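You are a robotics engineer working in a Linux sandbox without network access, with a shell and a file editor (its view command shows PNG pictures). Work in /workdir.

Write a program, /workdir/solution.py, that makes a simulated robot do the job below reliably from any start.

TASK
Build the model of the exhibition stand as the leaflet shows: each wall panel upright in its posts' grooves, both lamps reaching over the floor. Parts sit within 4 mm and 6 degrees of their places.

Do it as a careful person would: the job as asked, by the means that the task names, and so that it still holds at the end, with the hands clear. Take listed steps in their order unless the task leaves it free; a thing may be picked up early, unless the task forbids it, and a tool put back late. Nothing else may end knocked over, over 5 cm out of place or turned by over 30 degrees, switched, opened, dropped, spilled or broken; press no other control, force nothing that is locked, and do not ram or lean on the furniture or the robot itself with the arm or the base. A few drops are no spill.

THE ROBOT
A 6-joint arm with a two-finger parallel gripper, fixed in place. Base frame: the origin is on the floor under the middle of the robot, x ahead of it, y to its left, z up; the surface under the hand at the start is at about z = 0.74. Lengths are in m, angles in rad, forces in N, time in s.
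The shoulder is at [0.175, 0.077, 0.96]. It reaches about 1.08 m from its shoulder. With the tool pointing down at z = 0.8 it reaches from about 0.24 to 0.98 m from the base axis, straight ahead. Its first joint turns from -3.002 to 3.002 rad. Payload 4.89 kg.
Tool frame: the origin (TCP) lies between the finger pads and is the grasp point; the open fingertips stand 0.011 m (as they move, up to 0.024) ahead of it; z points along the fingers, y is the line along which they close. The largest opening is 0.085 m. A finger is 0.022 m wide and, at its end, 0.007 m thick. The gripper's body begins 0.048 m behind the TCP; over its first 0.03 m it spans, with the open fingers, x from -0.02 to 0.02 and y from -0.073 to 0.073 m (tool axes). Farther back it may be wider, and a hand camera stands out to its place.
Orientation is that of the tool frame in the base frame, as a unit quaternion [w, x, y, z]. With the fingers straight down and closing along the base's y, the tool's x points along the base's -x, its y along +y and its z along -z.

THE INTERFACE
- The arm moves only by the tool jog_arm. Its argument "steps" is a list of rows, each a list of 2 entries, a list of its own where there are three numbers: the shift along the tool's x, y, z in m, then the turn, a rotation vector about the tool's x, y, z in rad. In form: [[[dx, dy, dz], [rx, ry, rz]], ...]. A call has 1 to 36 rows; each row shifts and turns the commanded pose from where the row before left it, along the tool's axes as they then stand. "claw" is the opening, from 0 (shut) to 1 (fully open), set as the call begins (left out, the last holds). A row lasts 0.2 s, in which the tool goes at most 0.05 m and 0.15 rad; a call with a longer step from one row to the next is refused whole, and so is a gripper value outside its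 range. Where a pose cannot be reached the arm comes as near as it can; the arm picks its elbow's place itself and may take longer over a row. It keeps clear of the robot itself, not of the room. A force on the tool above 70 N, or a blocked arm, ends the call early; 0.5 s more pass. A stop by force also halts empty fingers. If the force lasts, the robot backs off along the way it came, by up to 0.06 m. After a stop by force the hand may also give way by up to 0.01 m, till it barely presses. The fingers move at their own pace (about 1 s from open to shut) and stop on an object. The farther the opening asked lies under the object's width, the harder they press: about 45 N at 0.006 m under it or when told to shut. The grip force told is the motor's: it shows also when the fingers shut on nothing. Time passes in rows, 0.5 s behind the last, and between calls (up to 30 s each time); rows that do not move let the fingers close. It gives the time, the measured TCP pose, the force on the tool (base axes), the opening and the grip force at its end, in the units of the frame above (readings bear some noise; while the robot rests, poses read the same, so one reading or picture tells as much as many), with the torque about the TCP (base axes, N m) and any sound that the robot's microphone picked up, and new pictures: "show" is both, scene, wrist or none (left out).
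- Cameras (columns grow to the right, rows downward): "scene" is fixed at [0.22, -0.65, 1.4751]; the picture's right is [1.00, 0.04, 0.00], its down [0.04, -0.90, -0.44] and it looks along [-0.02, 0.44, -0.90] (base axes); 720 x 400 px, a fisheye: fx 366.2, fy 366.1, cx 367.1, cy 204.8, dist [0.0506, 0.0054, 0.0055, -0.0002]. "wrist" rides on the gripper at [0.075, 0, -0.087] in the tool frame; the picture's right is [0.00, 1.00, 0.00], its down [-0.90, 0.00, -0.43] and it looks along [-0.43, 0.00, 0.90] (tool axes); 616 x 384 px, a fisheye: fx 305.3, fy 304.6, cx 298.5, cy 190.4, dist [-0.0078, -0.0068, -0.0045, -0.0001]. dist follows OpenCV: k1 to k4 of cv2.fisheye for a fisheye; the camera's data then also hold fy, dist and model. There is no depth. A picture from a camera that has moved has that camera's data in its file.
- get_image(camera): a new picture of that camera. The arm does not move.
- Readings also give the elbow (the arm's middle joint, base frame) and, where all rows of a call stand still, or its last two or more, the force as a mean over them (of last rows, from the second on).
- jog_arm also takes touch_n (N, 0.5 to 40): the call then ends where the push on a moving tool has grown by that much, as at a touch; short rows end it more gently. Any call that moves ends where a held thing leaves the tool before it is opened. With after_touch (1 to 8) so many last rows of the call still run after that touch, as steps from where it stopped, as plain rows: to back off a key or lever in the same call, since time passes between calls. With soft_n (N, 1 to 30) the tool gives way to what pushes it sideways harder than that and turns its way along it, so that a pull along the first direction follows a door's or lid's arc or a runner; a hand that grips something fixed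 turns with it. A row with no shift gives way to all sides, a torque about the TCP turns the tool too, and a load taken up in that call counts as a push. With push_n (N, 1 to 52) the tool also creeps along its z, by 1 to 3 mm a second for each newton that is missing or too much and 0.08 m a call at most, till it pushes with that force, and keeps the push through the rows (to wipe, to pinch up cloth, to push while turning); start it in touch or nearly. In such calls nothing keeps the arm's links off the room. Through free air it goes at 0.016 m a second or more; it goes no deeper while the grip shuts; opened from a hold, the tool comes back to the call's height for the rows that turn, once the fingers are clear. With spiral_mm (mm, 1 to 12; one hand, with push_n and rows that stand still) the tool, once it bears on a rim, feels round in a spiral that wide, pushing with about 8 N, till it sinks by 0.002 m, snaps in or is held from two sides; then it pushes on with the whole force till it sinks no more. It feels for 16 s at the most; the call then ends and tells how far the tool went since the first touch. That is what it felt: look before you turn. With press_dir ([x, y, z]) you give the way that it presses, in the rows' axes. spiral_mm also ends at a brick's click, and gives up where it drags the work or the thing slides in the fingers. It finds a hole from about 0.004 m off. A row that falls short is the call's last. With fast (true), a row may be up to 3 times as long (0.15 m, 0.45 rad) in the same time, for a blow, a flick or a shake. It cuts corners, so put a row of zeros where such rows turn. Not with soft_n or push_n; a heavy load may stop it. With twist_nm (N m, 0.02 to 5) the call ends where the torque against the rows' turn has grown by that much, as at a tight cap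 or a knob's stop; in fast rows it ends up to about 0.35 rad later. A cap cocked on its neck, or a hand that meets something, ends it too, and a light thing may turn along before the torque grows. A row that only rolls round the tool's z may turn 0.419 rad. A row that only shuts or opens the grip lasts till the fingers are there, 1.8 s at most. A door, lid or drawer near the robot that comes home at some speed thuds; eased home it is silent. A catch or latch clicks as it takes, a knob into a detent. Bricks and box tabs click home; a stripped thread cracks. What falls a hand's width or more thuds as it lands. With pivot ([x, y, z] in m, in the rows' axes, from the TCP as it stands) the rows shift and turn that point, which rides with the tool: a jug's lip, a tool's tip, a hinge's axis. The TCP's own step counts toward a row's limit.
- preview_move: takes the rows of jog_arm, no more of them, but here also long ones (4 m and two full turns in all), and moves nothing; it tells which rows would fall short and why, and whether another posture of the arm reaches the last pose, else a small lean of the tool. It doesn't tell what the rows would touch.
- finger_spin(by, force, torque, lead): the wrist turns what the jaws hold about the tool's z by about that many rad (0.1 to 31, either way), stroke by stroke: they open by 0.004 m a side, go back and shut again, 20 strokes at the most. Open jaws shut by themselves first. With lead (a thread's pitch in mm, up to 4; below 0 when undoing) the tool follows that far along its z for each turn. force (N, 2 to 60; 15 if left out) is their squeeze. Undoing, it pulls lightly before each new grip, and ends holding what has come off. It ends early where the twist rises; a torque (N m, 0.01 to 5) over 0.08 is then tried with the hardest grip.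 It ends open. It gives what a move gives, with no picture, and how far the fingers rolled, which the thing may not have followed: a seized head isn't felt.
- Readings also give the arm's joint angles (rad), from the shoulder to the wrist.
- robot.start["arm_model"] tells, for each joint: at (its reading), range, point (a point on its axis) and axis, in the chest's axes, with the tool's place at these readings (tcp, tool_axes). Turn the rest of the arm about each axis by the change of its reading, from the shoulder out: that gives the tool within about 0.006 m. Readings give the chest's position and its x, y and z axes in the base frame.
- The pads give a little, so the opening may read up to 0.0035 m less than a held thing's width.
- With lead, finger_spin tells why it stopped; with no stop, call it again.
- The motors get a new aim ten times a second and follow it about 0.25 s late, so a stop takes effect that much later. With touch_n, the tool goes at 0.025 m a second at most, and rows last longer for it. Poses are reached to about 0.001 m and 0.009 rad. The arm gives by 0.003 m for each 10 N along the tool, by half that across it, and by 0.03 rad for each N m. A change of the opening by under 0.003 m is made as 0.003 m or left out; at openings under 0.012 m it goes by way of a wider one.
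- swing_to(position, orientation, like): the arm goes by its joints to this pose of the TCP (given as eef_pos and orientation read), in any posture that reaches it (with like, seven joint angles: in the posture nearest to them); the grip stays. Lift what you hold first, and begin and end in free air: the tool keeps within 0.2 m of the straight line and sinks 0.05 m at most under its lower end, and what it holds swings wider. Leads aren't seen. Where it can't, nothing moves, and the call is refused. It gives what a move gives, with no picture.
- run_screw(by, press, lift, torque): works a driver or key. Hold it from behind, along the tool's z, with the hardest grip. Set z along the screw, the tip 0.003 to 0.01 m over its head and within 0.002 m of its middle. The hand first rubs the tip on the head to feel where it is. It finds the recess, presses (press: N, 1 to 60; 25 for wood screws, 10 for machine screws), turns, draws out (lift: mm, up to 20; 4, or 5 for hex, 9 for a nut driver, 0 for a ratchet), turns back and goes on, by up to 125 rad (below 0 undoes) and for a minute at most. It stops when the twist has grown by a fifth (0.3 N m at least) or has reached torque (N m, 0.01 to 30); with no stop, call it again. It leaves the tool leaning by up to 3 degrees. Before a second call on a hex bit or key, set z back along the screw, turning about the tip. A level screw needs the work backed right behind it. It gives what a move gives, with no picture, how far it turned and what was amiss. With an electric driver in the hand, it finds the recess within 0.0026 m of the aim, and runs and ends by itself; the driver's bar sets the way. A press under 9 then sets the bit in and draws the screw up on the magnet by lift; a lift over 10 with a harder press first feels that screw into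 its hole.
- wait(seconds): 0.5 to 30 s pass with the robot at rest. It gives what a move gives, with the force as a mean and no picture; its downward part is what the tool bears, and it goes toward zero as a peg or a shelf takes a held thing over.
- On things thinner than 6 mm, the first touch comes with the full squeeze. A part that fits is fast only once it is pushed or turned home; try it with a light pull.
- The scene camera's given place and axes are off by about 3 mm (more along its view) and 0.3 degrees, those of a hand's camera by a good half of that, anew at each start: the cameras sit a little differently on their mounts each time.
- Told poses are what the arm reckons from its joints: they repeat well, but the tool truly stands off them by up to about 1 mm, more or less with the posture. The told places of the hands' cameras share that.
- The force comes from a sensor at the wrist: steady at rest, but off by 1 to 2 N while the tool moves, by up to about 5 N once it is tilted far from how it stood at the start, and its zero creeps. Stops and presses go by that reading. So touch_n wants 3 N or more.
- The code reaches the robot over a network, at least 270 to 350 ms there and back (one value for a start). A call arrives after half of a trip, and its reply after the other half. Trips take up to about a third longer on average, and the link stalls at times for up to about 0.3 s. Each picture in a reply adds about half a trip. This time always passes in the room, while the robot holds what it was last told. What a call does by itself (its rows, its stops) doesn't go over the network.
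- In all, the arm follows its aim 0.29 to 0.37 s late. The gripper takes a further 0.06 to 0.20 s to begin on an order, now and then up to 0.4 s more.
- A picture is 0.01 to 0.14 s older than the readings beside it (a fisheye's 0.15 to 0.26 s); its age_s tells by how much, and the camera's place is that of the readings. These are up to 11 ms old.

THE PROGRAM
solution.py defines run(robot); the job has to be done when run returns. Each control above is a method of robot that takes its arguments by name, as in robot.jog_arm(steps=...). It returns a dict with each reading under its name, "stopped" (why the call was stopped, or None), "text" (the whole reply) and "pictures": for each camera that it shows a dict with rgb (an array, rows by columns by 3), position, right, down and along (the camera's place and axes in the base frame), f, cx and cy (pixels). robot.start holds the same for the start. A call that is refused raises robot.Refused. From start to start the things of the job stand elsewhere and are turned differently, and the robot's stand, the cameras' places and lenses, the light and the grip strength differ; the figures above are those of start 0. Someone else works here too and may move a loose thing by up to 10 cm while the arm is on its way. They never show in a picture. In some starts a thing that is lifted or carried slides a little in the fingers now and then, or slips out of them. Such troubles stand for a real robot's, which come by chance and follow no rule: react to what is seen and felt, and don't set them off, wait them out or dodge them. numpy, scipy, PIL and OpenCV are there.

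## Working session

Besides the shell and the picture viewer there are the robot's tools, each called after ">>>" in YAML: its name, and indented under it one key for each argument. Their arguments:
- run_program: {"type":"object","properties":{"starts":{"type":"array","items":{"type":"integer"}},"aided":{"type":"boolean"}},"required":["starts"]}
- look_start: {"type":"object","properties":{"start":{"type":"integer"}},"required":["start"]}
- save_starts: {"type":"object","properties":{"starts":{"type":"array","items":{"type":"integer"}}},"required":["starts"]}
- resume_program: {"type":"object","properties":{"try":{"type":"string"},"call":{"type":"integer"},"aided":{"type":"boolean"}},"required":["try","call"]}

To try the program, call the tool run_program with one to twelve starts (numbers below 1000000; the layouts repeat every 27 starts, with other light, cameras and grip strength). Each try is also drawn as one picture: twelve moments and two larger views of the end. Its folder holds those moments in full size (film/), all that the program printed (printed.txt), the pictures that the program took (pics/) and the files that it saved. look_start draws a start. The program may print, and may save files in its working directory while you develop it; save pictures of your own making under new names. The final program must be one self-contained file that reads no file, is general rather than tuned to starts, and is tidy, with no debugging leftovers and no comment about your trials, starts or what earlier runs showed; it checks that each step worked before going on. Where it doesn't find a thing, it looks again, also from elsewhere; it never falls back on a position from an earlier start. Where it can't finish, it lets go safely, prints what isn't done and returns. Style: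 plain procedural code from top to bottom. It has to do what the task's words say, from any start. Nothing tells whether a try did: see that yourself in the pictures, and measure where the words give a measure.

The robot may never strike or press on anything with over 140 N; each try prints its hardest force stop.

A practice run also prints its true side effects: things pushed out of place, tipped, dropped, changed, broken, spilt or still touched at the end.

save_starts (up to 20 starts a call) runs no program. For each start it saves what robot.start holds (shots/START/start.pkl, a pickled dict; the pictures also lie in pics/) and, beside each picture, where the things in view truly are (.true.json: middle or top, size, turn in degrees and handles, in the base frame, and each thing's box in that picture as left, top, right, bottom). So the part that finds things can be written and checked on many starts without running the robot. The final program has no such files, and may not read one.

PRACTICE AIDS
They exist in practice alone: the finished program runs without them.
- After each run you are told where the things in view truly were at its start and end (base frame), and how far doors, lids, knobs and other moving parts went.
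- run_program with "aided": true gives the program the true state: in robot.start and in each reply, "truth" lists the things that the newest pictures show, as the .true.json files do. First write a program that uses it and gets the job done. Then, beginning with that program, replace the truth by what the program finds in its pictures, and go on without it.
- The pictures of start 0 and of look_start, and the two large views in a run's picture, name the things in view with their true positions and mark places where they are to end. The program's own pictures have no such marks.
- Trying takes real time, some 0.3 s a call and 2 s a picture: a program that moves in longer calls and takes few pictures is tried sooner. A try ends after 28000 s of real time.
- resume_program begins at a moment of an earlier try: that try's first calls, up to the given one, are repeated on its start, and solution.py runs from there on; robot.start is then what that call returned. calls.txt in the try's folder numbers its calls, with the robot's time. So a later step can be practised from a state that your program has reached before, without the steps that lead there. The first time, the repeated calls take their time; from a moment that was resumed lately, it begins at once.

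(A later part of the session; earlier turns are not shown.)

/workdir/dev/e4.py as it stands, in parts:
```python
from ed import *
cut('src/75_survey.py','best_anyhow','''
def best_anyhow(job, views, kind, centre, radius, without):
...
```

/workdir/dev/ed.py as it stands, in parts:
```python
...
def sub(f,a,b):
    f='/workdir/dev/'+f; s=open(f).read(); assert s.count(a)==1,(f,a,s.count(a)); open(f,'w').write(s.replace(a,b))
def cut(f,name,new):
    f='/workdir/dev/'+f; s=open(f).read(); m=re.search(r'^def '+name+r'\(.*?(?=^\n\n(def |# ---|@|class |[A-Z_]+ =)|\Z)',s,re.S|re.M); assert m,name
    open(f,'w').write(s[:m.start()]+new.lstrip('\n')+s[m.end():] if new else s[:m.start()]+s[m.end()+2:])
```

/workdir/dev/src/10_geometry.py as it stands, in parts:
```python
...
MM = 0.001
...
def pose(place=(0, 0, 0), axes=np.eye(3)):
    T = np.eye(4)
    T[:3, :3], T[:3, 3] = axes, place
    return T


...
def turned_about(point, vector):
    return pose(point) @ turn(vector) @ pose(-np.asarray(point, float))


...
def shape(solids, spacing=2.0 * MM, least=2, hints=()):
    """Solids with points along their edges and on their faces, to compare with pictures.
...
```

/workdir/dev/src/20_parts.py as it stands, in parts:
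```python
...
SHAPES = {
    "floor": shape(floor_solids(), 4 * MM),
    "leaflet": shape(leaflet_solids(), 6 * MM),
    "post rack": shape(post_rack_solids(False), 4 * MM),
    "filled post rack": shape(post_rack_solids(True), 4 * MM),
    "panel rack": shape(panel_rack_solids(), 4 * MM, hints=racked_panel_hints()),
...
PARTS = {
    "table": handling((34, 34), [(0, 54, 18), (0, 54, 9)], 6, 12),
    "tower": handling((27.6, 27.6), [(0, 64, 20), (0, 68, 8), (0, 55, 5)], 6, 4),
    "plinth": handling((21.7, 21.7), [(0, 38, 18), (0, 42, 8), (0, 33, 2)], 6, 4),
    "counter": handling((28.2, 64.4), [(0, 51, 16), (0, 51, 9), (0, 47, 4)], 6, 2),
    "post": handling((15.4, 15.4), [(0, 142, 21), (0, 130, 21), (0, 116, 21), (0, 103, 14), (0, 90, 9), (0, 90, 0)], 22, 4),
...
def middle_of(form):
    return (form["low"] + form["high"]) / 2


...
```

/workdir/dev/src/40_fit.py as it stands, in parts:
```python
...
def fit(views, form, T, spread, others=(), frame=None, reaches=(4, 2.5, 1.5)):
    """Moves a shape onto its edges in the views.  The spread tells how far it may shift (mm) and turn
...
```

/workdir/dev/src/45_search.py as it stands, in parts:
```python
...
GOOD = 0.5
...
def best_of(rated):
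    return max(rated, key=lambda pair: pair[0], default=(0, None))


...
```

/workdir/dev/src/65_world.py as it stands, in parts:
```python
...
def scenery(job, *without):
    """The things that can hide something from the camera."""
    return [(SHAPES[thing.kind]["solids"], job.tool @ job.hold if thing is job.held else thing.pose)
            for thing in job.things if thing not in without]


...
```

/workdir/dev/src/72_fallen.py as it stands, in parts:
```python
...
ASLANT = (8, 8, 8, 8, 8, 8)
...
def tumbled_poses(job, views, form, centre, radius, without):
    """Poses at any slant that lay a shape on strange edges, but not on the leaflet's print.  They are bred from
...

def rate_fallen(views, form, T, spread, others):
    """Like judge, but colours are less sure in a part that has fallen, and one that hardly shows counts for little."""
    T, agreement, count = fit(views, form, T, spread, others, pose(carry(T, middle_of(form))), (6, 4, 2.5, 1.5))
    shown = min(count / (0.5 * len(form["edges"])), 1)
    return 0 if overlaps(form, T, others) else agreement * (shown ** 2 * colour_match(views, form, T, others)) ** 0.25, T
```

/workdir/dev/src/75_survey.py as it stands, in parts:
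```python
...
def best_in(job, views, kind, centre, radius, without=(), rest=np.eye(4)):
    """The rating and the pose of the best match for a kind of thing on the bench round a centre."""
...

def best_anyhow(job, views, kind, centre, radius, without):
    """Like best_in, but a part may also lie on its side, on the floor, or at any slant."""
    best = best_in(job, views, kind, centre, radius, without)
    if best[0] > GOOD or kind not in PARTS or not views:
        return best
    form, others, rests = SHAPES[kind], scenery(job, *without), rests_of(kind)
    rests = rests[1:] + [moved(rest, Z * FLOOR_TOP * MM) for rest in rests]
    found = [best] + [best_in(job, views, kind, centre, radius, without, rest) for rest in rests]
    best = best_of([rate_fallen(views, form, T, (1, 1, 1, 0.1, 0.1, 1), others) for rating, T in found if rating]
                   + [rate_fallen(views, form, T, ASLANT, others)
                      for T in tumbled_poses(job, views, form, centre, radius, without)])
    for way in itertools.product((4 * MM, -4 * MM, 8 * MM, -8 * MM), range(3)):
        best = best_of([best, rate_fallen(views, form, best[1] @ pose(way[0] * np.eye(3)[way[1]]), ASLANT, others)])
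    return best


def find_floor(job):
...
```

```bash
cd /workdir/dev; cat src/70_routes.py x_log.py x_drop.py t98.py drops.py t88.py lg.py
```

```text
# ---------------------------------------------------------------- ways through the room

def room(job, poses, boxes, obstacles):
    """The clearance at each of the tool's poses; below 0 also where it is out of reach."""
    joints, reach = joints_for(job.arm, poses)
    return np.where(reach > 0, clearance(job.arm, joints, boxes, obstacles), -1.0)


def joint_span(first, second):
    """About how far the hand goes between two sets of joint angles."""
    return np.linalg.norm((second - first) * (0.8, 0.8, 0.5, 0.35, 0.35, 0.15), axis=-1)


def lifts(job, T, boxes, obstacles):
    """T and poses straight above it to which the way is free."""
    column = [moved(T, Z * height) for height in np.arange(0, 0.255, 0.01)]
    joints, reach = joints_for(job.arm, column)
    free = clearance(job.arm, joints, boxes, obstacles)
    top = np.logical_and.accumulate(((free >= min(free[0] - MM, 4 * MM)) & (reach > 0))[1:]).sum()
    return [column[k] for k in (0, 4, 8, 13, 19) if k < top] + [column[top]]


def clear_test(job, ends, boxes, obstacles, margin):
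    """A test for joint moves: they keep the margin, or gain it on leaving an end that has less."""
    at_ends = clearance(job.arm, ends, boxes, obstacles)

    def is_clear(first, second):
        joints = np.linspace(first, second, int(joint_span(first, second) / 0.01) + 2)
        wanted = np.min([free - MM + 0.08 * joint_span(end, joints) for end, free in zip(ends, at_ends)], axis=0)
        return (clearance(job.arm, joints, boxes, obstacles) >= np.clip(wanted, 2.5 * MM, margin)).all()

    return is_clear


def detour(job, ends, is_clear):
    """Grows trees of clear joint moves from both ends till they meet; gives the corners between, or None."""
    chance = np.random.default_rng(0)
    trees = [[[ends[0]]], [[ends[1]]]]
    for k in range(300):
        grown, other = trees[k % 2], trees[1 - k % 2]
        wish = ends[0] + np.clip(chance.uniform(-0.5, 1.5), 0, 1) * (ends[1] - ends[0])
        wish = wish + chance.normal((0, -0.25, 0.15, 0, 0, 0), (0.15, 0.2, 0.3, 0.35, 0.2, 0.4))
        path = min(grown, key=lambda path: joint_span(path[-1], wish))
        new = path[-1] + (wish - path[-1]) * min(chance.uniform(0.04, 0.3) / joint_span(path[-1], wish), 1)
        joints, reach = joints_for(job.arm, arm_frames(job.arm, new)[3])
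        if reach[0] > 0 and np.allclose(joints[0], new, atol=0.01) and is_clear(path[-1], new):
            grown.append(path + [new])
            meeting = min(other, key=lambda path: joint_span(path[-1], new))
            if is_clear(new, meeting[-1]):
                corners = (path + [new] + meeting[::-1])[::1 - 2 * (k % 2)]
                for j in range(len(corners) - 2, 0, -1):
                    if is_clear(corners[j - 1], corners[j + 1]):
                        del corners[j]
                return list(arm_frames(job.arm, corners)[3][1:-1])
    return None


def route(job, A, B, boxes, obstacles):
    """The corners of a clear way: straight up from A, by the joints, and straight down to B.  Or None."""
    def cost(pair):
        lowest = [min((T @ frame)[2, 3] - np.abs((T @ frame)[2, :3]) @ half for frame, half in boxes) for T in pair]
        too_low = np.maximum(job.level + 0.205 - np.array(lowest), 0).sum()
        return pair[0][2, 3] + pair[1][2, 3] + too_low * min(30 * apart(A, B)[0], 4)

    if joints_for(job.arm, B)[1][0] <= 0:
        return None
    ups, downs = lifts(job, A, boxes, obstacles), lifts(job, B, boxes, obstacles)
    for up, down in sorted(itertools.product(ups, downs), key=cost):
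        ends = joints_for(job.arm, [up, down])[0]
        if clear_test(job, ends, boxes, obstacles, 20 * MM)(*ends):
            return [A, up, down, B]
    ends = joints_for(job.arm, [ups[-1], downs[-1]])[0]
    for margin in (20 * MM, 8 * MM):
        corners = detour(job, ends, clear_test(job, ends, boxes, obstacles, margin))
        if corners is not None:
            return [A, ups[-1], *corners, downs[-1], B]
    return None


def way_to(job, goal, opening=None):
    """The rows of a clear way from here to the goal, with a rest at each corner."""
    if job.held:
        boxes = laden_boxes(job.width, job.held.kind, job.hold)
    else:
        boxes = hand_boxes(job.width) + hand_boxes(opening or job.width)[3:]
    corners = route(job, job.aim, goal, boxes, obstacles_but(job, job.held))
    if corners is None:
        raise Trouble("there is no clear way")
    rows = []
    for k, (A, B) in enumerate(zip(corners, corners[1:])):
        if max(apart(A, B)) > 1e-6:
            upright = k in (0, len(corners) - 2)
            rows += (line(A, B, 0.03) if upright else arc(job.arm, A, B, 0.04 if len(corners) == 4 else 0.025))
            rows += [B] * 2
    return rows[:-2]


def robot_allows(job, poses):
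    """Whether the robot's own body leaves room for the arm on the way through these poses."""
    stations = [job.aim] + poses
    steps = [inverse(A) @ B for A, B in zip(stations, stations[1:])]
    rows = [[step[:3, 3].tolist(), turn_vector(step).tolist()] for step in steps]
    try:
        return "robot's body" not in job.robot.preview_move(steps=rows)["text"]
    except job.robot.Refused:
        return True


# ======== dev logging
import pickle, time, os
np.set_printoptions(suppress=True, linewidth=220, precision=2)
DEV = SimpleNamespace(job=None, n=0, calls=0, t0=time.time(), fits=[], quiet=0, resume=None, stop=None)
def show(T): return f"{(T[:3,3]*1000).round(1)} yaw {yaw_of(T)/DEG:.1f} tilt {(T[:2,2]/DEG).round(1)}"
def tw(T): return f"{(T[:3,3]*1000).round(2)} {(turn_vector(T)/DEG).round(2)}"
def P(*a): print(f"[{DEV.calls}]", *a, file=open('log.txt', 'a'))
class Counting:
    def __init__(s, r): s._r = r
    def __getattr__(s, k):
        v = getattr(s._r, k)
        if k in ('jog_arm', 'preview_move', 'wait', 'get_image'):
            def f(**kw):
                DEV.calls += 1
                r = v(**kw)
                if k == 'jog_arm':
                    print(DEV.calls, len(kw['steps']), {a: b for a, b in kw.items() if a != 'steps'}, r['eef_pos'], r['contact_force'], r['ft_torque'], r['grip_width'], (r['stopped'] or '')[:60], file=open('jogs.txt', 'a'))
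                if k == 'jog_arm' and r['stopped'] and 'as much as was asked' not in r['stopped']: P('   STOPPED', r['stopped'], r['contact_force'], r['grip_width'])
                if k == 'jog_arm':
                    for l in r['text'].split('\n'):
                        if 'sound' in l or 'heard' in l or 'thud' in l: P('   SOUND', l)
                return r
            return f
        return v
def wrap(name, after=None, before=None):
    f = globals()[name]
    def g(*a, **k):
        b = before(*a, **k) if before else None
        try: r = f(*a, **k)
        except Trouble as e:
            if name in ('do_next', 'survey', 'way_to', 'withdraw'): P('  TROUBLE in', name, e)
            raise
        if after: after(r, b, *a, **k)
        return r
    globals()[name] = g
def dump_view(v, job):
    d = {k: x for k, x in v.items() if isinstance(k, str) and k not in ('slopes', 'tones', 'rgb', 'truth')}
    d['png'] = cv2.imencode('.png', v['rgb'])[1]
    d['things'] = [(t.kind, t.pose.copy(), t is job.held) for t in job.things]; d['hold'] = getattr(job, 'hold', None); d['calls'] = DEV.calls
    d['truth'] = job.reply.get('truth'); d['reply'] = {k: x for k, x in job.reply.items() if k not in ('pictures', 'truth')}; d['cam'] = camera_pose(job.reply['pictures']['wrist'])
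    os.makedirs('v', exist_ok=True); pickle.dump(d, open(f'v/{DEV.calls:04d}.pkl', 'wb'))
wrap('snap', lambda r, b, job, *a, **k: dump_view(r, job))
wrap('best_in', lambda r, b, job, views, kind, *a, **k: P('  best', kind, round(r[0], 2), show(r[1]) if r[1] is not None else ''))
wrap('calibrate', lambda r, b, *a: P('  calibrate', len(a[0]), show(r[0]), tw(r[1])))
def checkpoint(job):
    if job.held: return
    d = {k: v for k, v in vars(job).items() if k not in ('robot', 'reply', 'grasp')}
    d['things'] = [(t.kind, t.pose, t.seat, t.doubtful) for t in job.things]; d['floor'] = job.things.index(job.floor)
    os.makedirs('c', exist_ok=True); pickle.dump(d, open(f'c/{DEV.calls:04d}.pkl', 'wb'))
def restore(robot, f):
    d = pickle.load(open(f, 'rb')); job = SimpleNamespace(**d); job.robot = robot
    job.things = [Thing(*t) for t in d['things']]; job.floor = job.things[d['floor']]; job.reply = robot.start
    DEV.calls = int(f[-8:-4]); return job
def _next(job):
    checkpoint(job); P('=====', [k for k, _ in open_tasks(job)][:1], 'held', job.held and job.held.kind, 'doubt', [t.kind for t in job.things if t.doubtful], round(time.time() - DEV.t0), 's')
    if DEV.stop and DEV.stop(job): raise SystemExit
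wrap('do_next', None, _next)
wrap('take', lambda r, b, job, plan: P('  took', round(job.width * 1e3, 1), tw(job.grasp.tool @ job.hold)), lambda job, r: P('  plan', r.part.kind, round(float(r.cost), 1), tw(r.grasp.tool), round(r.grasp.opening, 3)))
wrap('way_to'); wrap('survey'); wrap('withdraw')
wrap('set_down', None, lambda job, goal: P('  SET_DOWN', job.held.kind, show(goal)))
wrap('draw_floor', lambda r, b, job, shift: P('  drawn', tw(job.floor.pose @ inverse(b)), show(job.floor.pose)), lambda job, shift: (P('  DRAW', shift * 1e3, show(job.floor.pose)), job.floor.pose)[1])
wrap('confirm', lambda r, b, job, thing, views, *a: P('  confirm', thing.kind, len(views), round(r[0], 2), tw(inverse(thing.pose) @ r[1])))
wrap('measure_hold', lambda r, b, job, view, *a: P('  hold', np.round(r, 2), tw(job.hold @ inverse(b))), lambda job, view, *a: job.hold)
wrap('measure_floor', lambda r, b, job, view, place: P('  floor', r, round(DEV.agree, 2), tw(inverse(b) @ job.floor.pose @ place)), lambda job, view, place: job.floor.pose @ place)
wrap('measure_seat', lambda r, b, job, view, kind, place: place[2, 3] > 0.027 and P('  seat', tw(inverse(job.floor.pose @ place) @ r)))
wrap('steer', lambda r, b, job, wanted: P('  steer', DEV.calls - b, tw(inverse(wanted) @ job.tool @ job.hold)), lambda *a: DEV.calls)
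wrap('poke', lambda r, b, job, goal, depth: P('  POKE', job.held.kind, r, tw(inverse(goal) @ job.tool @ job.hold), job.reply['contact_force']))
def _fit(r, b, *a, **k): DEV.agree = r[1]
wrap('fit', _fit)
_run = run
def run(robot):
    robot = Counting(robot)
    if DEV.resume:
        job = restore(robot, DEV.resume); globals()['begin'] = lambda r: job; globals()['survey'] = lambda j: None
    try: _run(robot)
    except SystemExit: pass
    P('END', round(time.time() - DEV.t0))


# ======== dev harness: the program lets parts fall by itself, to practise picking them up again
DEV.odds = {'post': 0.55, 'panel': 0.45, 'lamp': 0.7, 'beam': 0.6, 'table': 0.5, 'tower': 0.5, 'plinth': 0.5, 'counter': 0.6}
DEV.dropped, DEV.skip, DEV.ghosts, DEV.current, DEV.dice = [], [], [], None, None
_put_in = put_in
def put_in(job, place):
    kind, depth = job.held.kind, PARTS[job.held.kind].depth
    if DEV.dice is None: DEV.dice = np.random.default_rng(int(job.floor.pose[0, 3] * 1e6) % 100000)
    if job.held not in DEV.dropped and DEV.current is None:
        DEV.dropped.append(job.held)
        if DEV.dice.random() < DEV.odds[kind.split()[-1]]:
            sight = sighting_pose(job, job.floor.pose @ place, depth)
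            above = lifts(job, sight, laden_boxes(job.width, job.held.kind, job.hold), obstacles_but(job, job.held))
            rows = way_to(job, above[min(1, len(above) - 1)])
            k = int(DEV.dice.uniform(0.15, 0.95) * len(rows)) + 1
            glide(job, rows[:k])
            DEV.current = (job.held, kind, len(open_tasks(job)), DEV.calls)
            P('DROP', kind, k, len(rows), show(job.tool @ job.hold))
            jog(job, (rows + [rows[-1]] * 3)[k:k + 2], claw=claw_for(job.width + 0.008))
            jog(job, [job.aim], claw=0)
            raise Trouble('still held?')
    return _put_in(job, place)
_spare, _open_tasks = spare, open_tasks
def spare(job, kind): return [t for t in _spare(job, kind) if t not in DEV.ghosts]
def open_tasks(job): return [(k, p) for k, p in _open_tasks(job) if not any(p is q for q in DEV.skip)]
def build(job):
    outcomes = []
    while open_tasks(job) or any(thing.doubtful for thing in job.things):
        before = len(open_tasks(job))
        try:
            do_next(job); outcomes.append(None)
        except (Trouble, job.robot.Refused) as trouble:
            outcomes.append(str(trouble))
        if len(open_tasks(job)) < before: outcomes = []
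        if DEV.current and DEV.current[0].seat is not None and not DEV.current[0].doubtful:
            P('RECOVERED', DEV.current[1], 'dropped at', DEV.current[3], 'calls', DEV.calls - DEV.current[3]); DEV.current = None
        if outcomes and (len(outcomes) > 12 or (outcomes[-1] and outcomes.count(outcomes[-1]) > 1 + ('no way' not in outcomes[-1]))) and not job.held:
            P('GIVEN UP', DEV.current and DEV.current[1:], outcomes)
            if not open_tasks(job): return
            kind, place = open_tasks(job)[0]
            DEV.skip.append(place)
            ghost = DEV.current[0] if DEV.current else (spare(job, kind) + [None])[0]
            DEV.ghosts.append(ghost)
            for t in job.things: t.doubtful = False
            DEV.current, outcomes = None, []
wrap('find_again', lambda r, b, job, thing: P('  FOUND', thing.kind, show(thing.pose), 'truth', [(t['centre'], t['yaw'], t['tilt']) for t in job.reply.get('truth') or [] if thing.kind.split()[0] in t['name'] and (t['tilt'] or thing.kind != 'post')], 'mid', carry(thing.pose, middle_of(SHAPES[thing.kind])).round(3).tolist()))
from drops import *
import dbg,time
FIX={'035_start351:270':[0.399,-0.577,0.77],'035_start351:216':[0.145, -0.479, 0.748]}
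cases=[c for c in drops(sys.argv[3] if len(sys.argv)>3 else '03[45]*') if c[-1] and (len(sys.argv)<5 or any(a in f'{c[0]}:{c[1]}:{c[2]}' for a in sys.argv[4:]))]
for run,n,kind,views,job,part,tr in cases[int(sys.argv[1])::int(sys.argv[2])]:
    tr['centre']=FIX.get(f'{run}:{n}',tr['centre'])
    if '351' in run and n>200 and kind=='post': job.things.append(Thing('post',flat_pose(0.515,-0.563,0.748,68*DEG)@turn(X*np.pi/2)@pose(-Z*.077)))
    middle=carry(part.pose,middle_of(SHAPES[kind])); t=time.time(); form=SHAPES[kind]; log=[]
    rf=dbg.rate_fallen
    def spy(*a):
        r=rf(*a); log.append((r[0],np.linalg.norm(carry(r[1],middle_of(form))-tr['centre'])*1e3,a[3]==ASLANT)); return r
    dbg.rate_fallen=spy
    r,T=best_anyhow(job,views,kind,middle,0.2,[part]); dbg.rate_fallen=rf
    c=carry(T,middle_of(form))
    print(run[-3:],n,kind,'off',round(np.linalg.norm((middle-tr['centre'])[:2]),2),'tilt',tr['tilt'],f'-> {r:.2f} err {np.linalg.norm(c-tr["centre"])*1e3:.0f} tilt {np.arccos(T[2,2])/DEG:.0f} | rests {max([l[0] for l in log if l[1]<4 and not l[2]]+[0]):.2f} tumbled {max([l[0] for l in log[:-12] if l[1]<4 and l[2]]+[0]):.2f} false {max([l[0] for l in log if l[1]>40]+[0]):.2f}',round(time.time()-t),flush=True)
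from dbg import *
import re
def drops(pat='035*'):
    """(run, call, kind, views, job, part, truth) for every first find_again after a drop / slip"""
    for d in sorted(glob.glob(f'/workdir/runs/{pat}')):
        run=d.split('/')[-1]; L=open(d+'/log.txt').read()
        for m in re.finditer(r'\[(\d+)\]   TROUBLE in do_next the ([a-z ]+) slipped out',L):
            n,kind=int(m.group(1)),m.group(2)
            ns=[int(f[-8:-4]) for f in sorted(glob.glob(d+'/v/*.pkl'))]
            mine=[k for k in ns if n<k<=n+3]
            if not mine: continue
            views=[rv(run,k) for k in mine]
            c=pickle.load(open(f'{d}/c/{n:04d}.pkl','rb')); job=SimpleNamespace(**c)
            job.things=[Thing(*t) for t in c['things']]; job.floor=job.things[c['floor']]
            part=[t for t in job.things if t.doubtful and t.kind==kind][0]
            tr={}
            for k in [k for k in ns if n<k<=n+11]:
                for t in rv(run,k)['truth'] or []:
                    if KIND.get(t['name'])==kind and k<=n+3+8*(not tr):
                        c0=np.array(t['centre'])
                        if all(np.linalg.norm(carry(o.pose,middle_of(SHAPES[kind]))-c0)>0.012 for o in job.things if o is not part and o.kind==kind): tr=t
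                if tr: break
            yield run,n,kind,views,job,part,tr
if __name__=='__main__':
    for run,n,kind,views,job,part,tr in drops(sys.argv[1] if len(sys.argv)>1 else '035*'):
        print(run,n,kind,len(views),part.pose[:2,3].round(3),tr and (tr['centre'],tr['yaw'],tr['tilt'],tr['foot_top_z']))
"""offline survey against truth: t88.py K(0: as is, else exposure) k n runglob..."""
from dbg import *
import dbg,time
K=float(sys.argv[1]); runs=[r.split('/')[-1] for r in sorted(sum((glob.glob(f'/workdir/runs/{p}') for p in sys.argv[4:]),[]))][int(sys.argv[2])::int(sys.argv[3])]
last=[]
_b=dbg.best_in
def b(*a,**k):
    r=_b(*a,**k); last.append(r[0]); return r
dbg.best_in=b
for run in runs:
    try: job,V=survey_job(run)
    except Exception as e: print(run,'no survey'); continue
    t=time.time()
    tr={}
    for f in sorted(glob.glob(f'/workdir/runs/{run}/v/*.pkl'))[:16]:
        for u in pickle.load(open(f,'rb'))['truth'] or []:
            if u['name'] in KIND: tr.setdefault(KIND[u['name']],set()).add(tuple(u['centre']))
    job.gain=slate_gain(V,job.floor.pose)
    if K:
        k=K*job.gain.mean()
        for v in V: v['rgb']=np.clip(v['rgb']*k,0,255).astype(np.uint8)
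        job.gain=slate_gain(V,job.floor.pose)
    for v in V: v['gain']=job.gain
    o=[]
    for kind in ["leaflet", "post rack", "panel rack"] + LOOSE:
        n=len(job.things); note(job,V,kind,.33); s=f'{kind[:5]} {last[-1]:.2f}'
        if len(job.things)==n: s+='!!'
        for th in job.things[n:]:
            true=[np.array(c) for c in tr.get(th.kind,[])]+[carry(u.pose,middle_of(SHAPES[u.kind])) for u in job.true if u.kind==th.kind and th.kind in('lamp','leaflet')]
            if true and min(np.linalg.norm((carry(th.pose,middle_of(SHAPES[th.kind]))-c)[:2]) for c in true)>.006: s+='?'
        o.append(s)
    print(run[-3:],*o,round(time.time()-t),flush=True)
"""summary of dev logs: python3 lg.py 025"""
import glob,re,sys,numpy as np
for f in sorted(glob.glob(f'/workdir/runs/{sys.argv[1]}*/log.txt')):
    L=open(f).read().split('\n'); o=[]; kind=''; miss=0; first=False; took=0
    for l in L:
        n=l.split(']')[0][1:]
        m=re.search(r'plan (\w+)( panel)? ([\d.]+)',l)
        if m:
            kind=m.group(1); first=True; miss=0; took+=1
            if float(m.group(3))>5: o.append(f'{n}:{kind}cost{m.group(3)}')
        if 'POKE' in l:
            if 'False' in l: miss+=1
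            elif miss>1: o.append(f'{n}:{kind}miss{miss}')
        m=re.search(r'hold ([\d.]+) \[([^\]]*)\] \[([^\]]*)\]',l)
        if m:
            a=float(m.group(1)); t=np.array(m.group(2).split(),float); r=np.array(m.group(3).split(),float)
            if a<0.45 or (first and (abs(t[2])>2.5 or abs(r[1])>2)): o.append(f'{n}:{kind}hold{a}/{t[2]:.0f}/{r[1]:.0f}')
            first=False
        m=re.search(r'confirm (\w+)( panel)? (\d+) ([\d.]+)',l)
        if m and float(m.group(4))<0.55: o.append(f'{n}:conf-{m.group(1)}{m.group(3)}/{m.group(4)}')
        if 'floor False' in l: o.append(f'{n}:floorFalse')
        if 'SET_DOWN' in l: o.append(f'{n}:aside-{kind}')
        if 'DRAW' in l: o.append(f'{n}:DRAW')
        if 'TROUBLE in do_next' in l or 'TROUBLE in s' in l or 'TROUBLE in wi' in l: o.append(f'{n}:T({l.split("TROUBLE in ")[1].split(" ",1)[1][:45]})')
        if 'SOUND' in l: o.append(f'{n}:'+l.split('heard')[-1][:12])
        if 'STOPPED' in l: o.append(f'{n}:STOP({l.split("STOPPED")[1][:60]})')
    print(f.split('/')[3],L[-2][-16:],'takes',took,'|',' '.join(o)[:int(sys.argv[2]) if len(sys.argv)>2 else 700])
```

```bash
cd /workdir/dev; cat src/10_geometry.py | sed -n 1,155p; cat dbg.py; cat ed.py build.py
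```

```text
"""Builds the model of the exhibition stand in the order of its leaflet.

Every part is found in pictures of the wrist camera by fitting its shape to the
edges and colours there.  Grasps and ways are planned on a model of the arm.
A held part is measured again over its place, felt into it, let go only once it
is seated, and then looked at.  Lengths are in metres unless a name says mm.
"""
import copy
import functools
import itertools
from dataclasses import dataclass
from types import SimpleNamespace

import cv2
import numpy as np
from scipy.ndimage import binary_fill_holes
from scipy.spatial import ConvexHull
from scipy.spatial.transform import Rotation

MM = 0.001
DEG = np.pi / 180
X, Y, Z = np.eye(3)


# ---------------------------------------------------------------- poses

def unit(v):
    return np.asarray(v, float) / np.linalg.norm(v, axis=-1, keepdims=True)


def pose(place=(0, 0, 0), axes=np.eye(3)):
    T = np.eye(4)
    T[:3, :3], T[:3, 3] = axes, place
    return T


def turn(vector):
    return pose(axes=cv2.Rodrigues(np.array(vector, float))[0])


def turn_vector(T):
    return Rotation.from_matrix(T[:3, :3]).as_rotvec()


def inverse(T):
    return pose(-T[:3, :3].T @ T[:3, 3], T[:3, :3].T)


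def carry(T, points):
    return np.asarray(points) @ T[:3, :3].T + T[:3, 3]


def moved(T, shift):
    return pose(shift) @ T


def turned_about(point, vector):
    return pose(point) @ turn(vector) @ pose(-np.asarray(point, float))


def flat_pose(x, y, z, yaw):
    return pose((x, y, z)) @ turn(Z * yaw)


def yaw_of(T):
    return np.arctan2(T[1, 0], T[0, 0])


def between(A, B, share):
    axes = A[:3, :3] @ turn(share * turn_vector(inverse(A) @ B))[:3, :3]
    return pose(A[:3, 3] + share * (B[:3, 3] - A[:3, 3]), axes)


def apart(A, B):
    """Distance and angle between two poses."""
    return np.linalg.norm(A[:3, 3] - B[:3, 3]), np.linalg.norm(turn_vector(inverse(A) @ B))


# ---------------------------------------------------------------- shapes

def solid(corners_mm, colour):
    """A convex solid: its corners, the planes of its faces and its edges."""
    corners = np.array(corners_mm, float) * MM
    hull = ConvexHull(corners)
    planes, face = np.unique(hull.equations.round(6) + 0.0, axis=0, return_inverse=True)
    edges = []
    for a, (triangle, others) in enumerate(zip(hull.simplices, hull.neighbors)):
        for k, b in enumerate(others):
            if face[a] < face[b]:
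                edges.append((*np.delete(triangle, k), face[a], face[b]))
    return {"corners": corners, "planes": planes, "edges": edges, "colour": colour,
            "triangles": list(zip(hull.simplices, face))}


def box(xs, ys, zs, colour=None):
    return solid(list(itertools.product(xs, ys, zs)), colour)


def block(width, depth, zs, colour=None, at=(0, 0)):
    return box((at[0] - width / 2, at[0] + width / 2), (at[1] - depth / 2, at[1] + depth / 2), zs, colour)


def ring(diameter, z, at=(0, 0), count=20):
    angles = np.arange(count) * 2 * np.pi / count
    return [(at[0] + diameter / 2 * np.cos(a), at[1] + diameter / 2 * np.sin(a), z) for a in angles]


def disc(diameter, zs, colour, at=(0, 0)):
    return solid(ring(diameter, zs[0], at) + ring(diameter, zs[1], at), colour)


def shape(solids, spacing=2.0 * MM, least=2, hints=()):
    """Solids with points along their edges and on their faces, to compare with pictures.
    Hints are further groups of solids that show in slanted views, by their tops or by their sides."""
    edge_rows, face_rows, colours = [], [], []
    chance = np.random.default_rng(0)
    for body in solids:
        corners, planes = body["corners"], body["planes"]
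        for i, j, a, b in body["edges"]:
            length = np.linalg.norm(corners[j] - corners[i])
            count = int(np.clip(length / spacing, least, 14 + length / (6 * spacing))) if length > 0.3 * MM else 0
            for share in (np.arange(count) + 1) / (count + 1):
                edge_rows.append([corners[i] + share * (corners[j] - corners[i]),
                                  (corners[j] - corners[i]) / length, planes[a, :3], planes[b, :3]])
        for triangle, face in body["triangles"]:
            a, b, c = corners[triangle]
            area = np.linalg.norm(np.cross(b - a, c - a)) / 2
            for mix in chance.dirichlet((1, 1, 1), chance.poisson(area / (1.5 * spacing) ** 2)):
                face_rows.append([mix @ corners[triangle], planes[face, :3]])
                colours.append(body["colour"])
    edges, faces = np.array(edge_rows), np.array(face_rows)
    bare = ~inside(solids, faces[:, 0] + 0.01 * MM * faces[:, 1]) & np.not_equal(colours, None)
    order = chance.permutation(np.flatnonzero(bare))
    corners = np.vstack([body["corners"] for body in solids])
    return {"solids": solids, "edges": edges, "faces": faces[order], "colours": np.array(colours)[order],
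            "low": corners.min(0), "high": corners.max(0), "corners": corners, "hints": [(solids, True), *hints]}


def inside(solids, points):
    return np.any([(points @ body["planes"][:, :3].T + body["planes"][:, 3] < 0).all(1) for body in solids], axis=0)


def distances_to(solids, eye, directions, skin=0.1 * MM):
    """How far each ray from the eye goes until it meets one of the solids."""
    nearest = np.full(len(directions), np.inf)
    for body in solids:
        offset = body["corners"].mean(0) - eye
        radius = np.linalg.norm(body["corners"] - eye - offset, axis=1).max()
        aimed = np.flatnonzero((directions @ offset) ** 2 > offset @ offset - radius ** 2)
        height = body["planes"] @ np.r_[eye, 1] + skin
        slope = directions[aimed] @ body["planes"][:, :3].T + 1e-12
        enter = np.where(slope < 0, -height / slope, 0).max(1)
        leave = np.where(slope > 0, -height / slope, np.inf).min(1)
        nearest[aimed] = np.minimum(nearest[aimed], np.where((enter < leave) & (leave > 0), enter, np.inf))
    return nearest
import numpy as np, cv2, pickle, glob, sys
np.set_printoptions(suppress=True,linewidth=180,precision=4)
for f in sorted(glob.glob('/workdir/dev/src/*.py')): exec(compile(open(f).read(),f,'exec'))
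def save(im,f='/workdir/dev/m.png'): cv2.imwrite(f,np.ascontiguousarray(im[:,:,::-1]))
def tile(ims,n):
    h=max(i.shape[0] for i in ims);w=max(i.shape[1] for i in ims)
    ims=[np.pad(i,((0,h-i.shape[0]),(0,w-i.shape[1]),(0,0))) for i in ims]
    while len(ims)%n: ims.append(np.zeros_like(ims[0]))
    return np.vstack([np.hstack(ims[i:i+n]) for i in range(0,len(ims),n)])
def surveys():
    for f in sorted(glob.glob('/workdir/runs/01[12]_*/survey.pkl')):
        V,th,arm,m=pickle.load(open(f,'rb'))
        yield int(f.split('start')[1].split('/')[0]),V,{k:list(v.values()) for k,v in th.items()},arm,m
def TP(t): return flat_pose(t['centre'][0],t['centre'][1],t['foot_top_z'][0],t['yaw']*DEG)
def ortho(v,F,z,w=1.3,h=0.9,res=0.002,img=None):
    xs=np.arange(-w/2,w/2,res); ys=np.arange(h/2,-h/2,-res)
    P=np.stack([*np.meshgrid(xs,ys),np.zeros((len(ys),len(xs)))],-1); P=carry(F,P); P[...,2]=z
    return sample(v['rgb'] if img is None else img,project(v,P))
def over(v,items,size=440,zoom=None,at=None,others=(),gam=0.7):
    """items: list of (shape,T); crop round the first"""
    ps=[project(v,carry(T,visible_edges(v,f,T,others)[:,0])) for f,T in items]
    p=ps[0]
    if len(p)==0 and at is None: return np.zeros((size,size,3),np.uint8)
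    if at is not None: mid=project(v,carry(items[0][1],np.array(at)*MM)); z=zoom
    else: mid=(p.min(0)+p.max(0))/2; z=zoom or size/((p.max(0)-p.min(0)).max()+12)
    M=np.array([[z,0,size/2-z*mid[0]],[0,z,size/2-z*mid[1]]])
    im=cv2.warpAffine(v['rgb'],M,(size,size),flags=cv2.INTER_CUBIC)
    im=(255*(im/255)**gam).astype(np.uint8)
    for k,p in enumerate(ps):
        for q in p@M[:,:2].T+M[:,2]: cv2.circle(im,(int(round(q[0])),int(round(q[1]))),1 if z>2.5 else 0,[(255,0,0),(0,255,0),(0,0,255)][k%3],-1)
    return im
def oldview(f,opening=0.085):
    r=pickle.load(open(f'/workdir/runs/{f}.pkl','rb')); c=r['pictures']['wrist']
    st=pickle.load(open('/workdir/shots/0/start.pkl','rb')); T0=pose(st['eef_pos'],Rotation.from_matrix(np.transpose(st['arm_model']['tool_axes'])).as_matrix())
    told=inverse(T0)@camera_pose(st['pictures']['wrist']); x=np.load('/workdir/dev/cal0.npy')
    C=camera_pose(c)
    return dict(rgb=c['rgb'],tool=C@inverse(told),eye=C@pose(x[4:7])@turn(x[7:10]),opening=opening,focal=np.array([c['f'],c['fy']]),centre=np.array([c['cx'],c['cy']]),lens=np.r_[c['dist'][::-1],1.0])
def show(T): return f"{(T[:3,3]*1000).round(2)} yaw {yaw_of(T)/DEG:.2f} tilt {(T[:2,2]/DEG).round(2)}"
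KIND={'model floor':'floor','grooved post':'post','white wall panel':'white panel','orange wall panel':'orange panel','teal wall panel':'teal panel','purple wall panel':'purple panel','model counter':'counter','model plinth':'plinth','model tower':'tower','model table':'table','fascia beam':'beam','model lamp':'lamp'}
def truths(th):
    out=[]
    for k,ts in th.items():
        for t in ts:
            T=TP(t)
            if k=='model lamp': T=T@pose((0,.0148,0))
            if 'panel' in k: T=T@pose((0,0,.06))@turn(X*0.035*0)@pose((0,0,-.06))
            out.append((KIND[k],T))
    return out
def rv(run,n):
    f=glob.glob(f'/workdir/runs/{run}*/v/{n:04d}.pkl')[0]; v=pickle.load(open(f,'rb')); v['rgb']=cv2.imdecode(v['png'],1); return v
def items(v,held_first=True):
    it=[(k,v['tool']@v['hold']) for k,T,h in v['things'] if h]+[(k,T) for k,T,h in v['things'] if not h]
    return it
def overall(v,z=2,it=None,crop=None,gam=0.8,step=1):
    it=items(v) if it is None else it
    im=cv2.resize(v['rgb'],None,fx=z,fy=z,interpolation=cv2.INTER_CUBIC); im=(255*(im/255)**gam).astype(np.uint8)
    for i,(k,T) in enumerate(it):
        e=visible_edges(v,SHAPES[k],T,[(SHAPES[a]['solids'],U) for a,U in it if U is not T])
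        for q in ((project(v,carry(T,e[::step,0]))+0.5)*z-0.5): cv2.circle(im,(int(round(q[0])),int(round(q[1]))),1 if z>2 else 0,(255,0,0) if i==0 else (0,0,255),-1)
    if crop: im=im[crop[1]*z:crop[3]*z,crop[0]*z:crop[2]*z]
    return im
def tw(T): return f"{(T[:3,3]*1000).round(2)} {(turn_vector(T)/DEG).round(2)}"
def scat(x,y,size=260,lim=None,grid=1.0):
    x,y=np.asarray(x),np.asarray(y); lim=lim or max(np.abs(x).max(),np.abs(y).max(),0.5)*1.05
    im=np.full((size,size,3),255,np.uint8); f=lambda a,b:(int((a/lim+1)*size/2),int((1-b/lim)*size/2))
    for g in np.arange(-int(lim/grid),int(lim/grid)+1)*grid:
        c=(120,120,120) if abs(g)<1e-9 else (220,220,220); cv2.line(im,f(g,-lim),f(g,lim),c); cv2.line(im,f(-lim,g),f(lim,g),c)
    for i,(a,b) in enumerate(zip(x,y)): cv2.circle(im,f(a,b),2,(int(255*i/len(x)),0,255-int(255*i/len(x))),-1)
    cv2.rectangle(im,(0,0),(size-1,size-1),(0,0,0)); return im
def closeups(pat):
    for f in sorted(glob.glob(f'/workdir/runs/{pat}/v/*.pkl')):
        v=pickle.load(open(f,'rb'))
        if any(h for k,T,h in v['things']) or v['opening']>0.083: continue
        best=None
        for k,T,h in v['things']:
            if k in PARTS:
                p=carry(inverse(T),carry(v['tool'],Z*0.06)); F=SHAPES[k]
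                d=np.linalg.norm(p-np.clip(p,F['low'],F['high']))
                if best is None or d<best[0]: best=(d,k,T)
        if best and best[0]<0.012:
            v['rgb']=cv2.imdecode(v['png'],1); v['name']=f.split('/')[-3]+':'+f[-8:-4]
            yield v,best[1],best[2],[(SHAPES[k]['solids'],T) for k,T,h in v['things'] if T is not best[2]]
def face_tones(v,form,T,others):
    faces,colours=form['faces'][:1500],form['colours'][:1500]
    points,normals=carry(T,faces[:,0]),faces[:,1]@T[:3,:3].T
    kinds=np.char.add(colours.astype(str),np.where(normals[:,2]>0.4,' top',' side'))
    sight,pixels=points-v['eye'][:3,3],project(v,points)
    shown=in_picture(v,pixels)&((unit(sight)*normals).sum(1)<-0.25)
    shown&=first_hits(v,unit(sight),[(form['solids'],T),*others])>np.linalg.norm(sight,axis=1)
    t=tones(sample(v['rgb'],pixels)*v['gain'])
    return {k:(int((shown&(kinds==k)).sum()),np.median(t[shown&(kinds==k)],0)-tones(np.multiply(PALETTE[k.split()[0]],1 if k.endswith('top') else SHADE))) for k in sorted(set(kinds[shown]))}
def load_job(run,n=None):
    f=sorted(glob.glob(f'/workdir/runs/{run}*/c/*.pkl'))[0] if n is None else glob.glob(f'/workdir/runs/{run}*/c/{n:04d}.pkl')[0]
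    d=pickle.load(open(f,'rb')); job=SimpleNamespace(**d); job.things=[Thing(*t) for t in d['things']]; job.floor=job.things[d['floor']]; return job
def survey_job(run):
    """the job as after the calibration, with the bench views"""
    import os
    cache=f'/workdir/dev/cache/{run}.pkl'
    if not os.path.exists(cache):
        fs=sorted(glob.glob(f'/workdir/runs/{run}*/v/*.pkl')); V=[]
        cs=sorted(glob.glob(f'/workdir/runs/{run}*/c/*.pkl'))
        for f in fs:
            v=pickle.load(open(f,'rb'))
            if not v['things']: continue
            if len(v['things'])>1: things=v['things']; break
            V.append(v)
        for v in V: v['rgb']=cv2.imdecode(v['png'],1)
        floor,_=calibrate(V,V[-1]['things'][0][1])
        if cs: job=load_job(run); things=[(t.kind,t.pose) for t in job.things]; arm=job.arm
        else: things=[t[:2] for t in things]; arm=load_job('022_start218').arm
        for v in V: v.pop('slopes',0); v.pop('rgb')
        os.makedirs('/workdir/dev/cache',exist_ok=True); pickle.dump((V[:8],floor,things,arm),open(cache,'wb'))
    V,floor,things,arm=pickle.load(open(cache,'rb'))
    for v in V: v['rgb']=cv2.imdecode(v['png'],1)
    job=SimpleNamespace(arm=arm,level=floor[2,3],held=None,floor=Thing('floor',floor),true=[Thing(*t) for t in things],chance=np.random.default_rng(0))
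    job.things=[job.floor]; set_floor(job,floor); job.gain=np.median([bench_gain(v['rgb']) for v in V],axis=0)
    for v in V: v['gain']=job.gain
    return job,V
RUNS=[r.split('/')[-1] for r in sorted(glob.glob('/workdir/runs/019_*')+glob.glob('/workdir/runs/020_*')+glob.glob('/workdir/runs/022_*'))]
import re
def sub(f,a,b):
    f='/workdir/dev/'+f; s=open(f).read(); assert s.count(a)==1,(f,a,s.count(a)); open(f,'w').write(s.replace(a,b))
def cut(f,name,new):
    f='/workdir/dev/'+f; s=open(f).read(); m=re.search(r'^def '+name+r'\(.*?(?=^\n\n(def |# ---|@|class |[A-Z_]+ =)|\Z)',s,re.S|re.M); assert m,name
    open(f,'w').write(s[:m.start()]+new.lstrip('\n')+s[m.end():] if new else s[:m.start()]+s[m.end()+2:])
#!/usr/bin/env python3
"""build.py [extra.py ...]: concatenates src/*.py (and dev extras) into solution.py"""
import glob,sys
parts=sorted(glob.glob('/workdir/dev/src/*.py'))+sys.argv[1:]
open('/workdir/solution.py','w').write(''.join(open(f).read() for f in parts))
```

```bash
cd /workdir/dev; cat > /tmp/e.py <<'E'
from ed import *
cut('src/75_survey.py','best_anyhow','''
def best_anyhow(job, views, kind, centre, radius, without):
    """Like best_in, but a part may also lie on its side, on the floor, or at any slant."""
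    best = best_in(job, views, kind, centre, radius, without)
    if best[0] > GOOD or kind not in PARTS or not views:
        return best
    form, others = SHAPES[kind], scenery(job, *without)
    poses = tumbled_poses(job, views, form, centre, radius, without) + ([best[1]] if best[0] else [])
    best = best_of(rate_fallen(views, form, T, others) for T in poses)
    pivot = middle_of(shape(form["solids"][:1])) if kind == "lamp" else middle_of(form)
    changes = [turned_about(pivot, vector) for vector in Rotation.create_group("O").as_rotvec()]
    best = best_of(rate_fallen(views, form, best[1] @ change, others) for change in changes)
    for shift in itertools.product((4 * MM, -4 * MM, 8 * MM, -8 * MM), (X, Y, Z)):
        best = best_of([best, rate_fallen(views, form, best[1] @ pose(np.multiply(*shift)), others)])
    return best
''')
sub('src/72_fallen.py','def rate_fallen(views, form, T, spread, others):','def rate_fallen(views, form, T, others):')
sub('src/72_fallen.py','fit(views, form, T, spread, others, pose','fit(views, form, T, ASLANT, others, pose')
sub('t98.py','a[3]==ASLANT','True')
sub('t98.py','middle,0.2,[part]','middle,0.25,[part]')
E
python3 /tmp/e.py 2>&1 || (cp /tmp/e.py e_.py; python3 e_.py); export OMP_NUM_THREADS=1; (python3 t98.py 0 2 > /tmp/a0 2>&1 & python3 t98.py 1 2 > /tmp/a1 2>&1; wait); cat /tmp/a0 /tmp/a1 | sort
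```

```text
Traceback (most recent call last):
  File "/tmp/e.py", line 1, in <module>
    from ed import *
ModuleNotFoundError: No module named 'ed'
343 83 counter off 0.05 tilt 88 -> 0.66 err 0 tilt 89 | rests 0.00 tumbled 0.66 false 0.37 14
348 225 white panel off 0.16 tilt 90 -> 0.75 err 1 tilt 90 | rests 0.00 tumbled 0.75 false 0.09 15
350 152 post off 0.09 tilt 91 -> 0.55 err 14 tilt 89 | rests 0.00 tumbled 0.54 false 0.24 18
350 241 post off 0.03 tilt 0 -> 0.45 err 2 tilt 179 | rests 0.00 tumbled 0.45 false 0.13 18
350 270 post off 0.04 tilt 91 -> 0.62 err 1 tilt 91 | rests 0.00 tumbled 0.26 false 0.32 16
350 299 teal panel off 0.05 tilt 90 -> 0.51 err 1 tilt 90 | rests 0.00 tumbled 0.50 false 0.20 12
350 341 white panel off 0.13 tilt 90 -> 0.81 err 2 tilt 90 | rests 0.00 tumbled 0.80 false 0.17 14
350 400 lamp off 0.16 tilt 0 -> 0.52 err 0 tilt 0 | rests 0.00 tumbled 0.00 false 0.00 1
350 444 lamp off 0.08 tilt 180 -> 0.58 err 1 tilt 178 | rests 0.00 tumbled 0.58 false 0.33 17
350 503 beam off 0.01 tilt 0 -> 0.53 err 0 tilt 0 | rests 0.00 tumbled 0.00 false 0.00 1
350 58 table off 0.02 tilt 86 -> 0.46 err 1 tilt 86 | rests 0.00 tumbled 0.46 false 0.12 14
350 89 counter off 0.02 tilt 87 -> 0.75 err 1 tilt 87 | rests 0.00 tumbled 0.75 false 0.25 13
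351 150 post off 0.07 tilt 90 -> 0.61 err 3 tilt 90 | rests 0.00 tumbled 0.61 false 0.07 18
351 216 post off 0.12 tilt 90 -> 0.54 err 2 tilt 90 | rests 0.00 tumbled 0.53 false 0.18 16
351 270 post off 0.09 tilt 90 -> 0.47 err 5 tilt 107 | rests 0.00 tumbled 0.47 false 0.06 21
351 28 plinth off 0.2 tilt 90 -> 0.68 err 1 tilt 90 | rests 0.00 tumbled 0.68 false 0.19 16
351 319 white panel off 0.02 tilt 9 -> 0.45 err 1 tilt 171 | rests 0.00 tumbled 0.45 false 0.36 16
351 72 tower off 0.12 tilt 90 -> 0.60 err 1 tilt 90 | rests 0.00 tumbled 0.60 false 0.21 15
351 995 beam off 0.07 tilt 90 -> 0.54 err 1 tilt 91 | rests 0.00 tumbled 0.54 false 0.12 17
352 162 post off 0.13 tilt 90 -> 0.69 err 3 tilt 91 | rests 0.00 tumbled 0.67 false 0.35 18
352 256 post off 0.13 tilt 90 -> 0.64 err 1 tilt 90 | rests 0.00 tumbled 0.64 false 0.20 18
352 322 white panel off 0.01 tilt 14 -> 0.76 err 1 tilt 14 | rests 0.00 tumbled 0.76 false 0.47 16
352 423 beam off 0.02 tilt 103 -> 0.64 err 1 tilt 77 | rests 0.00 tumbled 0.64 false 0.28 19
352 76 table off 0.12 tilt 86 -> 0.49 err 1 tilt 85 | rests 0.00 tumbled 0.49 false 0.00 17
352 96 counter off 0.24 tilt 88 -> 0.50 err 2 tilt 97 | rests 0.00 tumbled 0.49 false 0.39 16
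353 106 table off 0.02 tilt 79 -> 0.56 err 2 tilt 78 | rests 0.00 tumbled 0.56 false 0.10 16
353 314 post off 0.11 tilt 90 -> 0.59 err 8 tilt 90 | rests 0.00 tumbled 0.57 false 0.13 20
353 365 post off 0.06 tilt 0 -> 0.59 err 1 tilt 0 | rests 0.00 tumbled 0.59 false 0.14 19
353 415 post off 0.05 tilt 90 -> 0.57 err 1 tilt 91 | rests 0.00 tumbled 0.57 false 0.14 20
353 522 orange panel off 0.48 tilt 90 -> 0.15 err 848 tilt 89 | rests 0.00 tumbled 0.00 false 0.15 15
```

```bash
cd /workdir/dev; export OMP_NUM_THREADS=1; (python3 t88.py 0 0 2 '034*' '035*' '027*' > /tmp/a0 2>&1 & python3 t88.py 0 1 2 '034*' '035*' '027*' > /tmp/a1 2>&1; wait); cat /tmp/a0 /tmp/a1 | sort
```

```text
Still running in the background as job /tmp/bash_jobs.1000/9718dfa44e7d (pid 13935).
```

```bash
cat /tmp/bash_jobs.1000/9718dfa44e7d/stdout
```

```text
027_start306 no survey
300 leafl 0.52 post  0.49 panel 0.39 beam 0.59 count 0.64 tower 0.63 table 0.55 plint 0.45 lamp 0.53 lamp 0.51 63
301 leafl 0.52 post  0.55 panel 0.45 beam 0.55 count 0.68 tower 0.59 table 0.62 plint 0.53 lamp 0.63 lamp 0.62 55
305 leafl 0.59 post  0.55 panel 0.49 beam 0.58 count 0.66 tower 0.62 table 0.67 plint 0.58 lamp 0.57 lamp 0.53 59
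306 leafl 0.50 post  0.49 panel 0.38 beam 0.60 count 0.50 tower 0.59 table 0.38 plint 0.48 lamp 0.57 lamp 0.55 74
307 leafl 0.57 post  0.59 panel 0.46 beam 0.65 count 0.70 tower 0.71 table 0.70 plint 0.59 lamp 0.56 lamp 0.53 55
312 leafl 0.64 post  0.52 panel 0.49 beam 0.58 count 0.69 tower 0.68 table 0.70 plint 0.60 lamp 0.60 lamp 0.55 55
315 leafl 0.57 post  0.47 panel 0.39 beam 0.57 count 0.66 tower 0.60 table 0.51 plint 0.45 lamp 0.54 lamp 0.46 73
316 leafl 0.62 post  0.55 panel 0.45 beam 0.66 count 0.67 tower 0.61 table 0.64 plint 0.50 lamp 0.60 lamp 0.54 54
317 leafl 0.62 post  0.54 panel 0.39 beam 0.69 count 0.74 tower 0.65 table 0.57 plint 0.48 lamp 0.51 lamp 0.51 52
319 leafl 0.60 post  0.57 panel 0.50 beam 0.64 count 0.66 tower 0.66 table 0.63 plint 0.60 lamp 0.62 lamp 0.61 48
320 leafl 0.51 post  0.46 panel 0.36 beam 0.55 count 0.60 tower 0.59 table 0.56 plint 0.39 lamp 0.45 lamp 0.41 75
337 leafl 0.59 post  0.54 panel 0.42 beam 0.63 count 0.71 tower 0.65 table 0.67 plint 0.53 lamp 0.64 lamp 0.55 49
340 leafl 0.64 post  0.52 panel 0.46 beam 0.56 count 0.62 tower 0.63 table 0.67 plint 0.42 lamp 0.59 lamp 0.57 54
341 leafl 0.52 post  0.48 panel 0.41 beam 0.56 count 0.66 tower 0.64 table 0.56 plint 0.51 lamp 0.54 lamp 0.50 55
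342 leafl 0.54 post  0.51 panel 0.40 beam 0.57 count 0.70 tower 0.64 table 0.52 plint 0.55 lamp 0.59 lamp 0.54 51
343 leafl 0.51 post  0.48 panel 0.39 beam 0.64 count 0.58 tower 0.52 table 0.58 plint 0.39 lamp 0.55 lamp 0.43 66
344 leafl 0.60 post  0.53 panel 0.41 beam 0.69 count 0.73 tower 0.65 table 0.58 plint 0.51 lamp 0.53 lamp 0.54 50
345 leafl 0.54 post  0.57 panel 0.45 beam 0.64 count 0.76 tower 0.58 table 0.73 plint 0.57 lamp 0.66 lamp 0.56 51
346 leafl 0.54 post  0.54 panel 0.46 beam 0.60 count 0.72 tower 0.62 table 0.61 plint 0.58 lamp 0.61 lamp 0.56 49
347 leafl 0.60 post  0.54 panel 0.43 beam 0.60 count 0.66 tower 0.68 table 0.61 plint 0.50 lamp 0.59 lamp 0.56 55
348 leafl 0.64 post  0.51 panel 0.43 beam 0.57 count 0.66 tower 0.56 table 0.65 plint 0.53 lamp 0.53 lamp 0.47 60
350 leafl 0.62 post  0.47 panel 0.39 beam 0.53 count 0.58 tower 0.62 table 0.61 plint 0.50 lamp 0.58 lamp 0.55 57
351 leafl 0.59 post  0.48 panel 0.37 beam 0.55 count 0.63 tower 0.62 table 0.61 plint 0.45 lamp 0.45 lamp 0.38 85
352 leafl 0.60 post  0.53 panel 0.44 beam 0.58 count 0.66 tower 0.71 table 0.73 plint 0.54 lamp 0.57 lamp 0.52 49
353 leafl 0.62 post  0.50 panel 0.42 beam 0.54 count 0.72 tower 0.65 table 0.61 plint 0.47 lamp 0.57 lamp 0.45 70
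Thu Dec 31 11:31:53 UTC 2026
```

```bash
cd /workdir/dev; python3 build.py x_log.py; cp -r src src_bak_036; python3 -c "import ast;ast.parse(open('/workdir/solution.py').read())"
```

```text
(no output)
```

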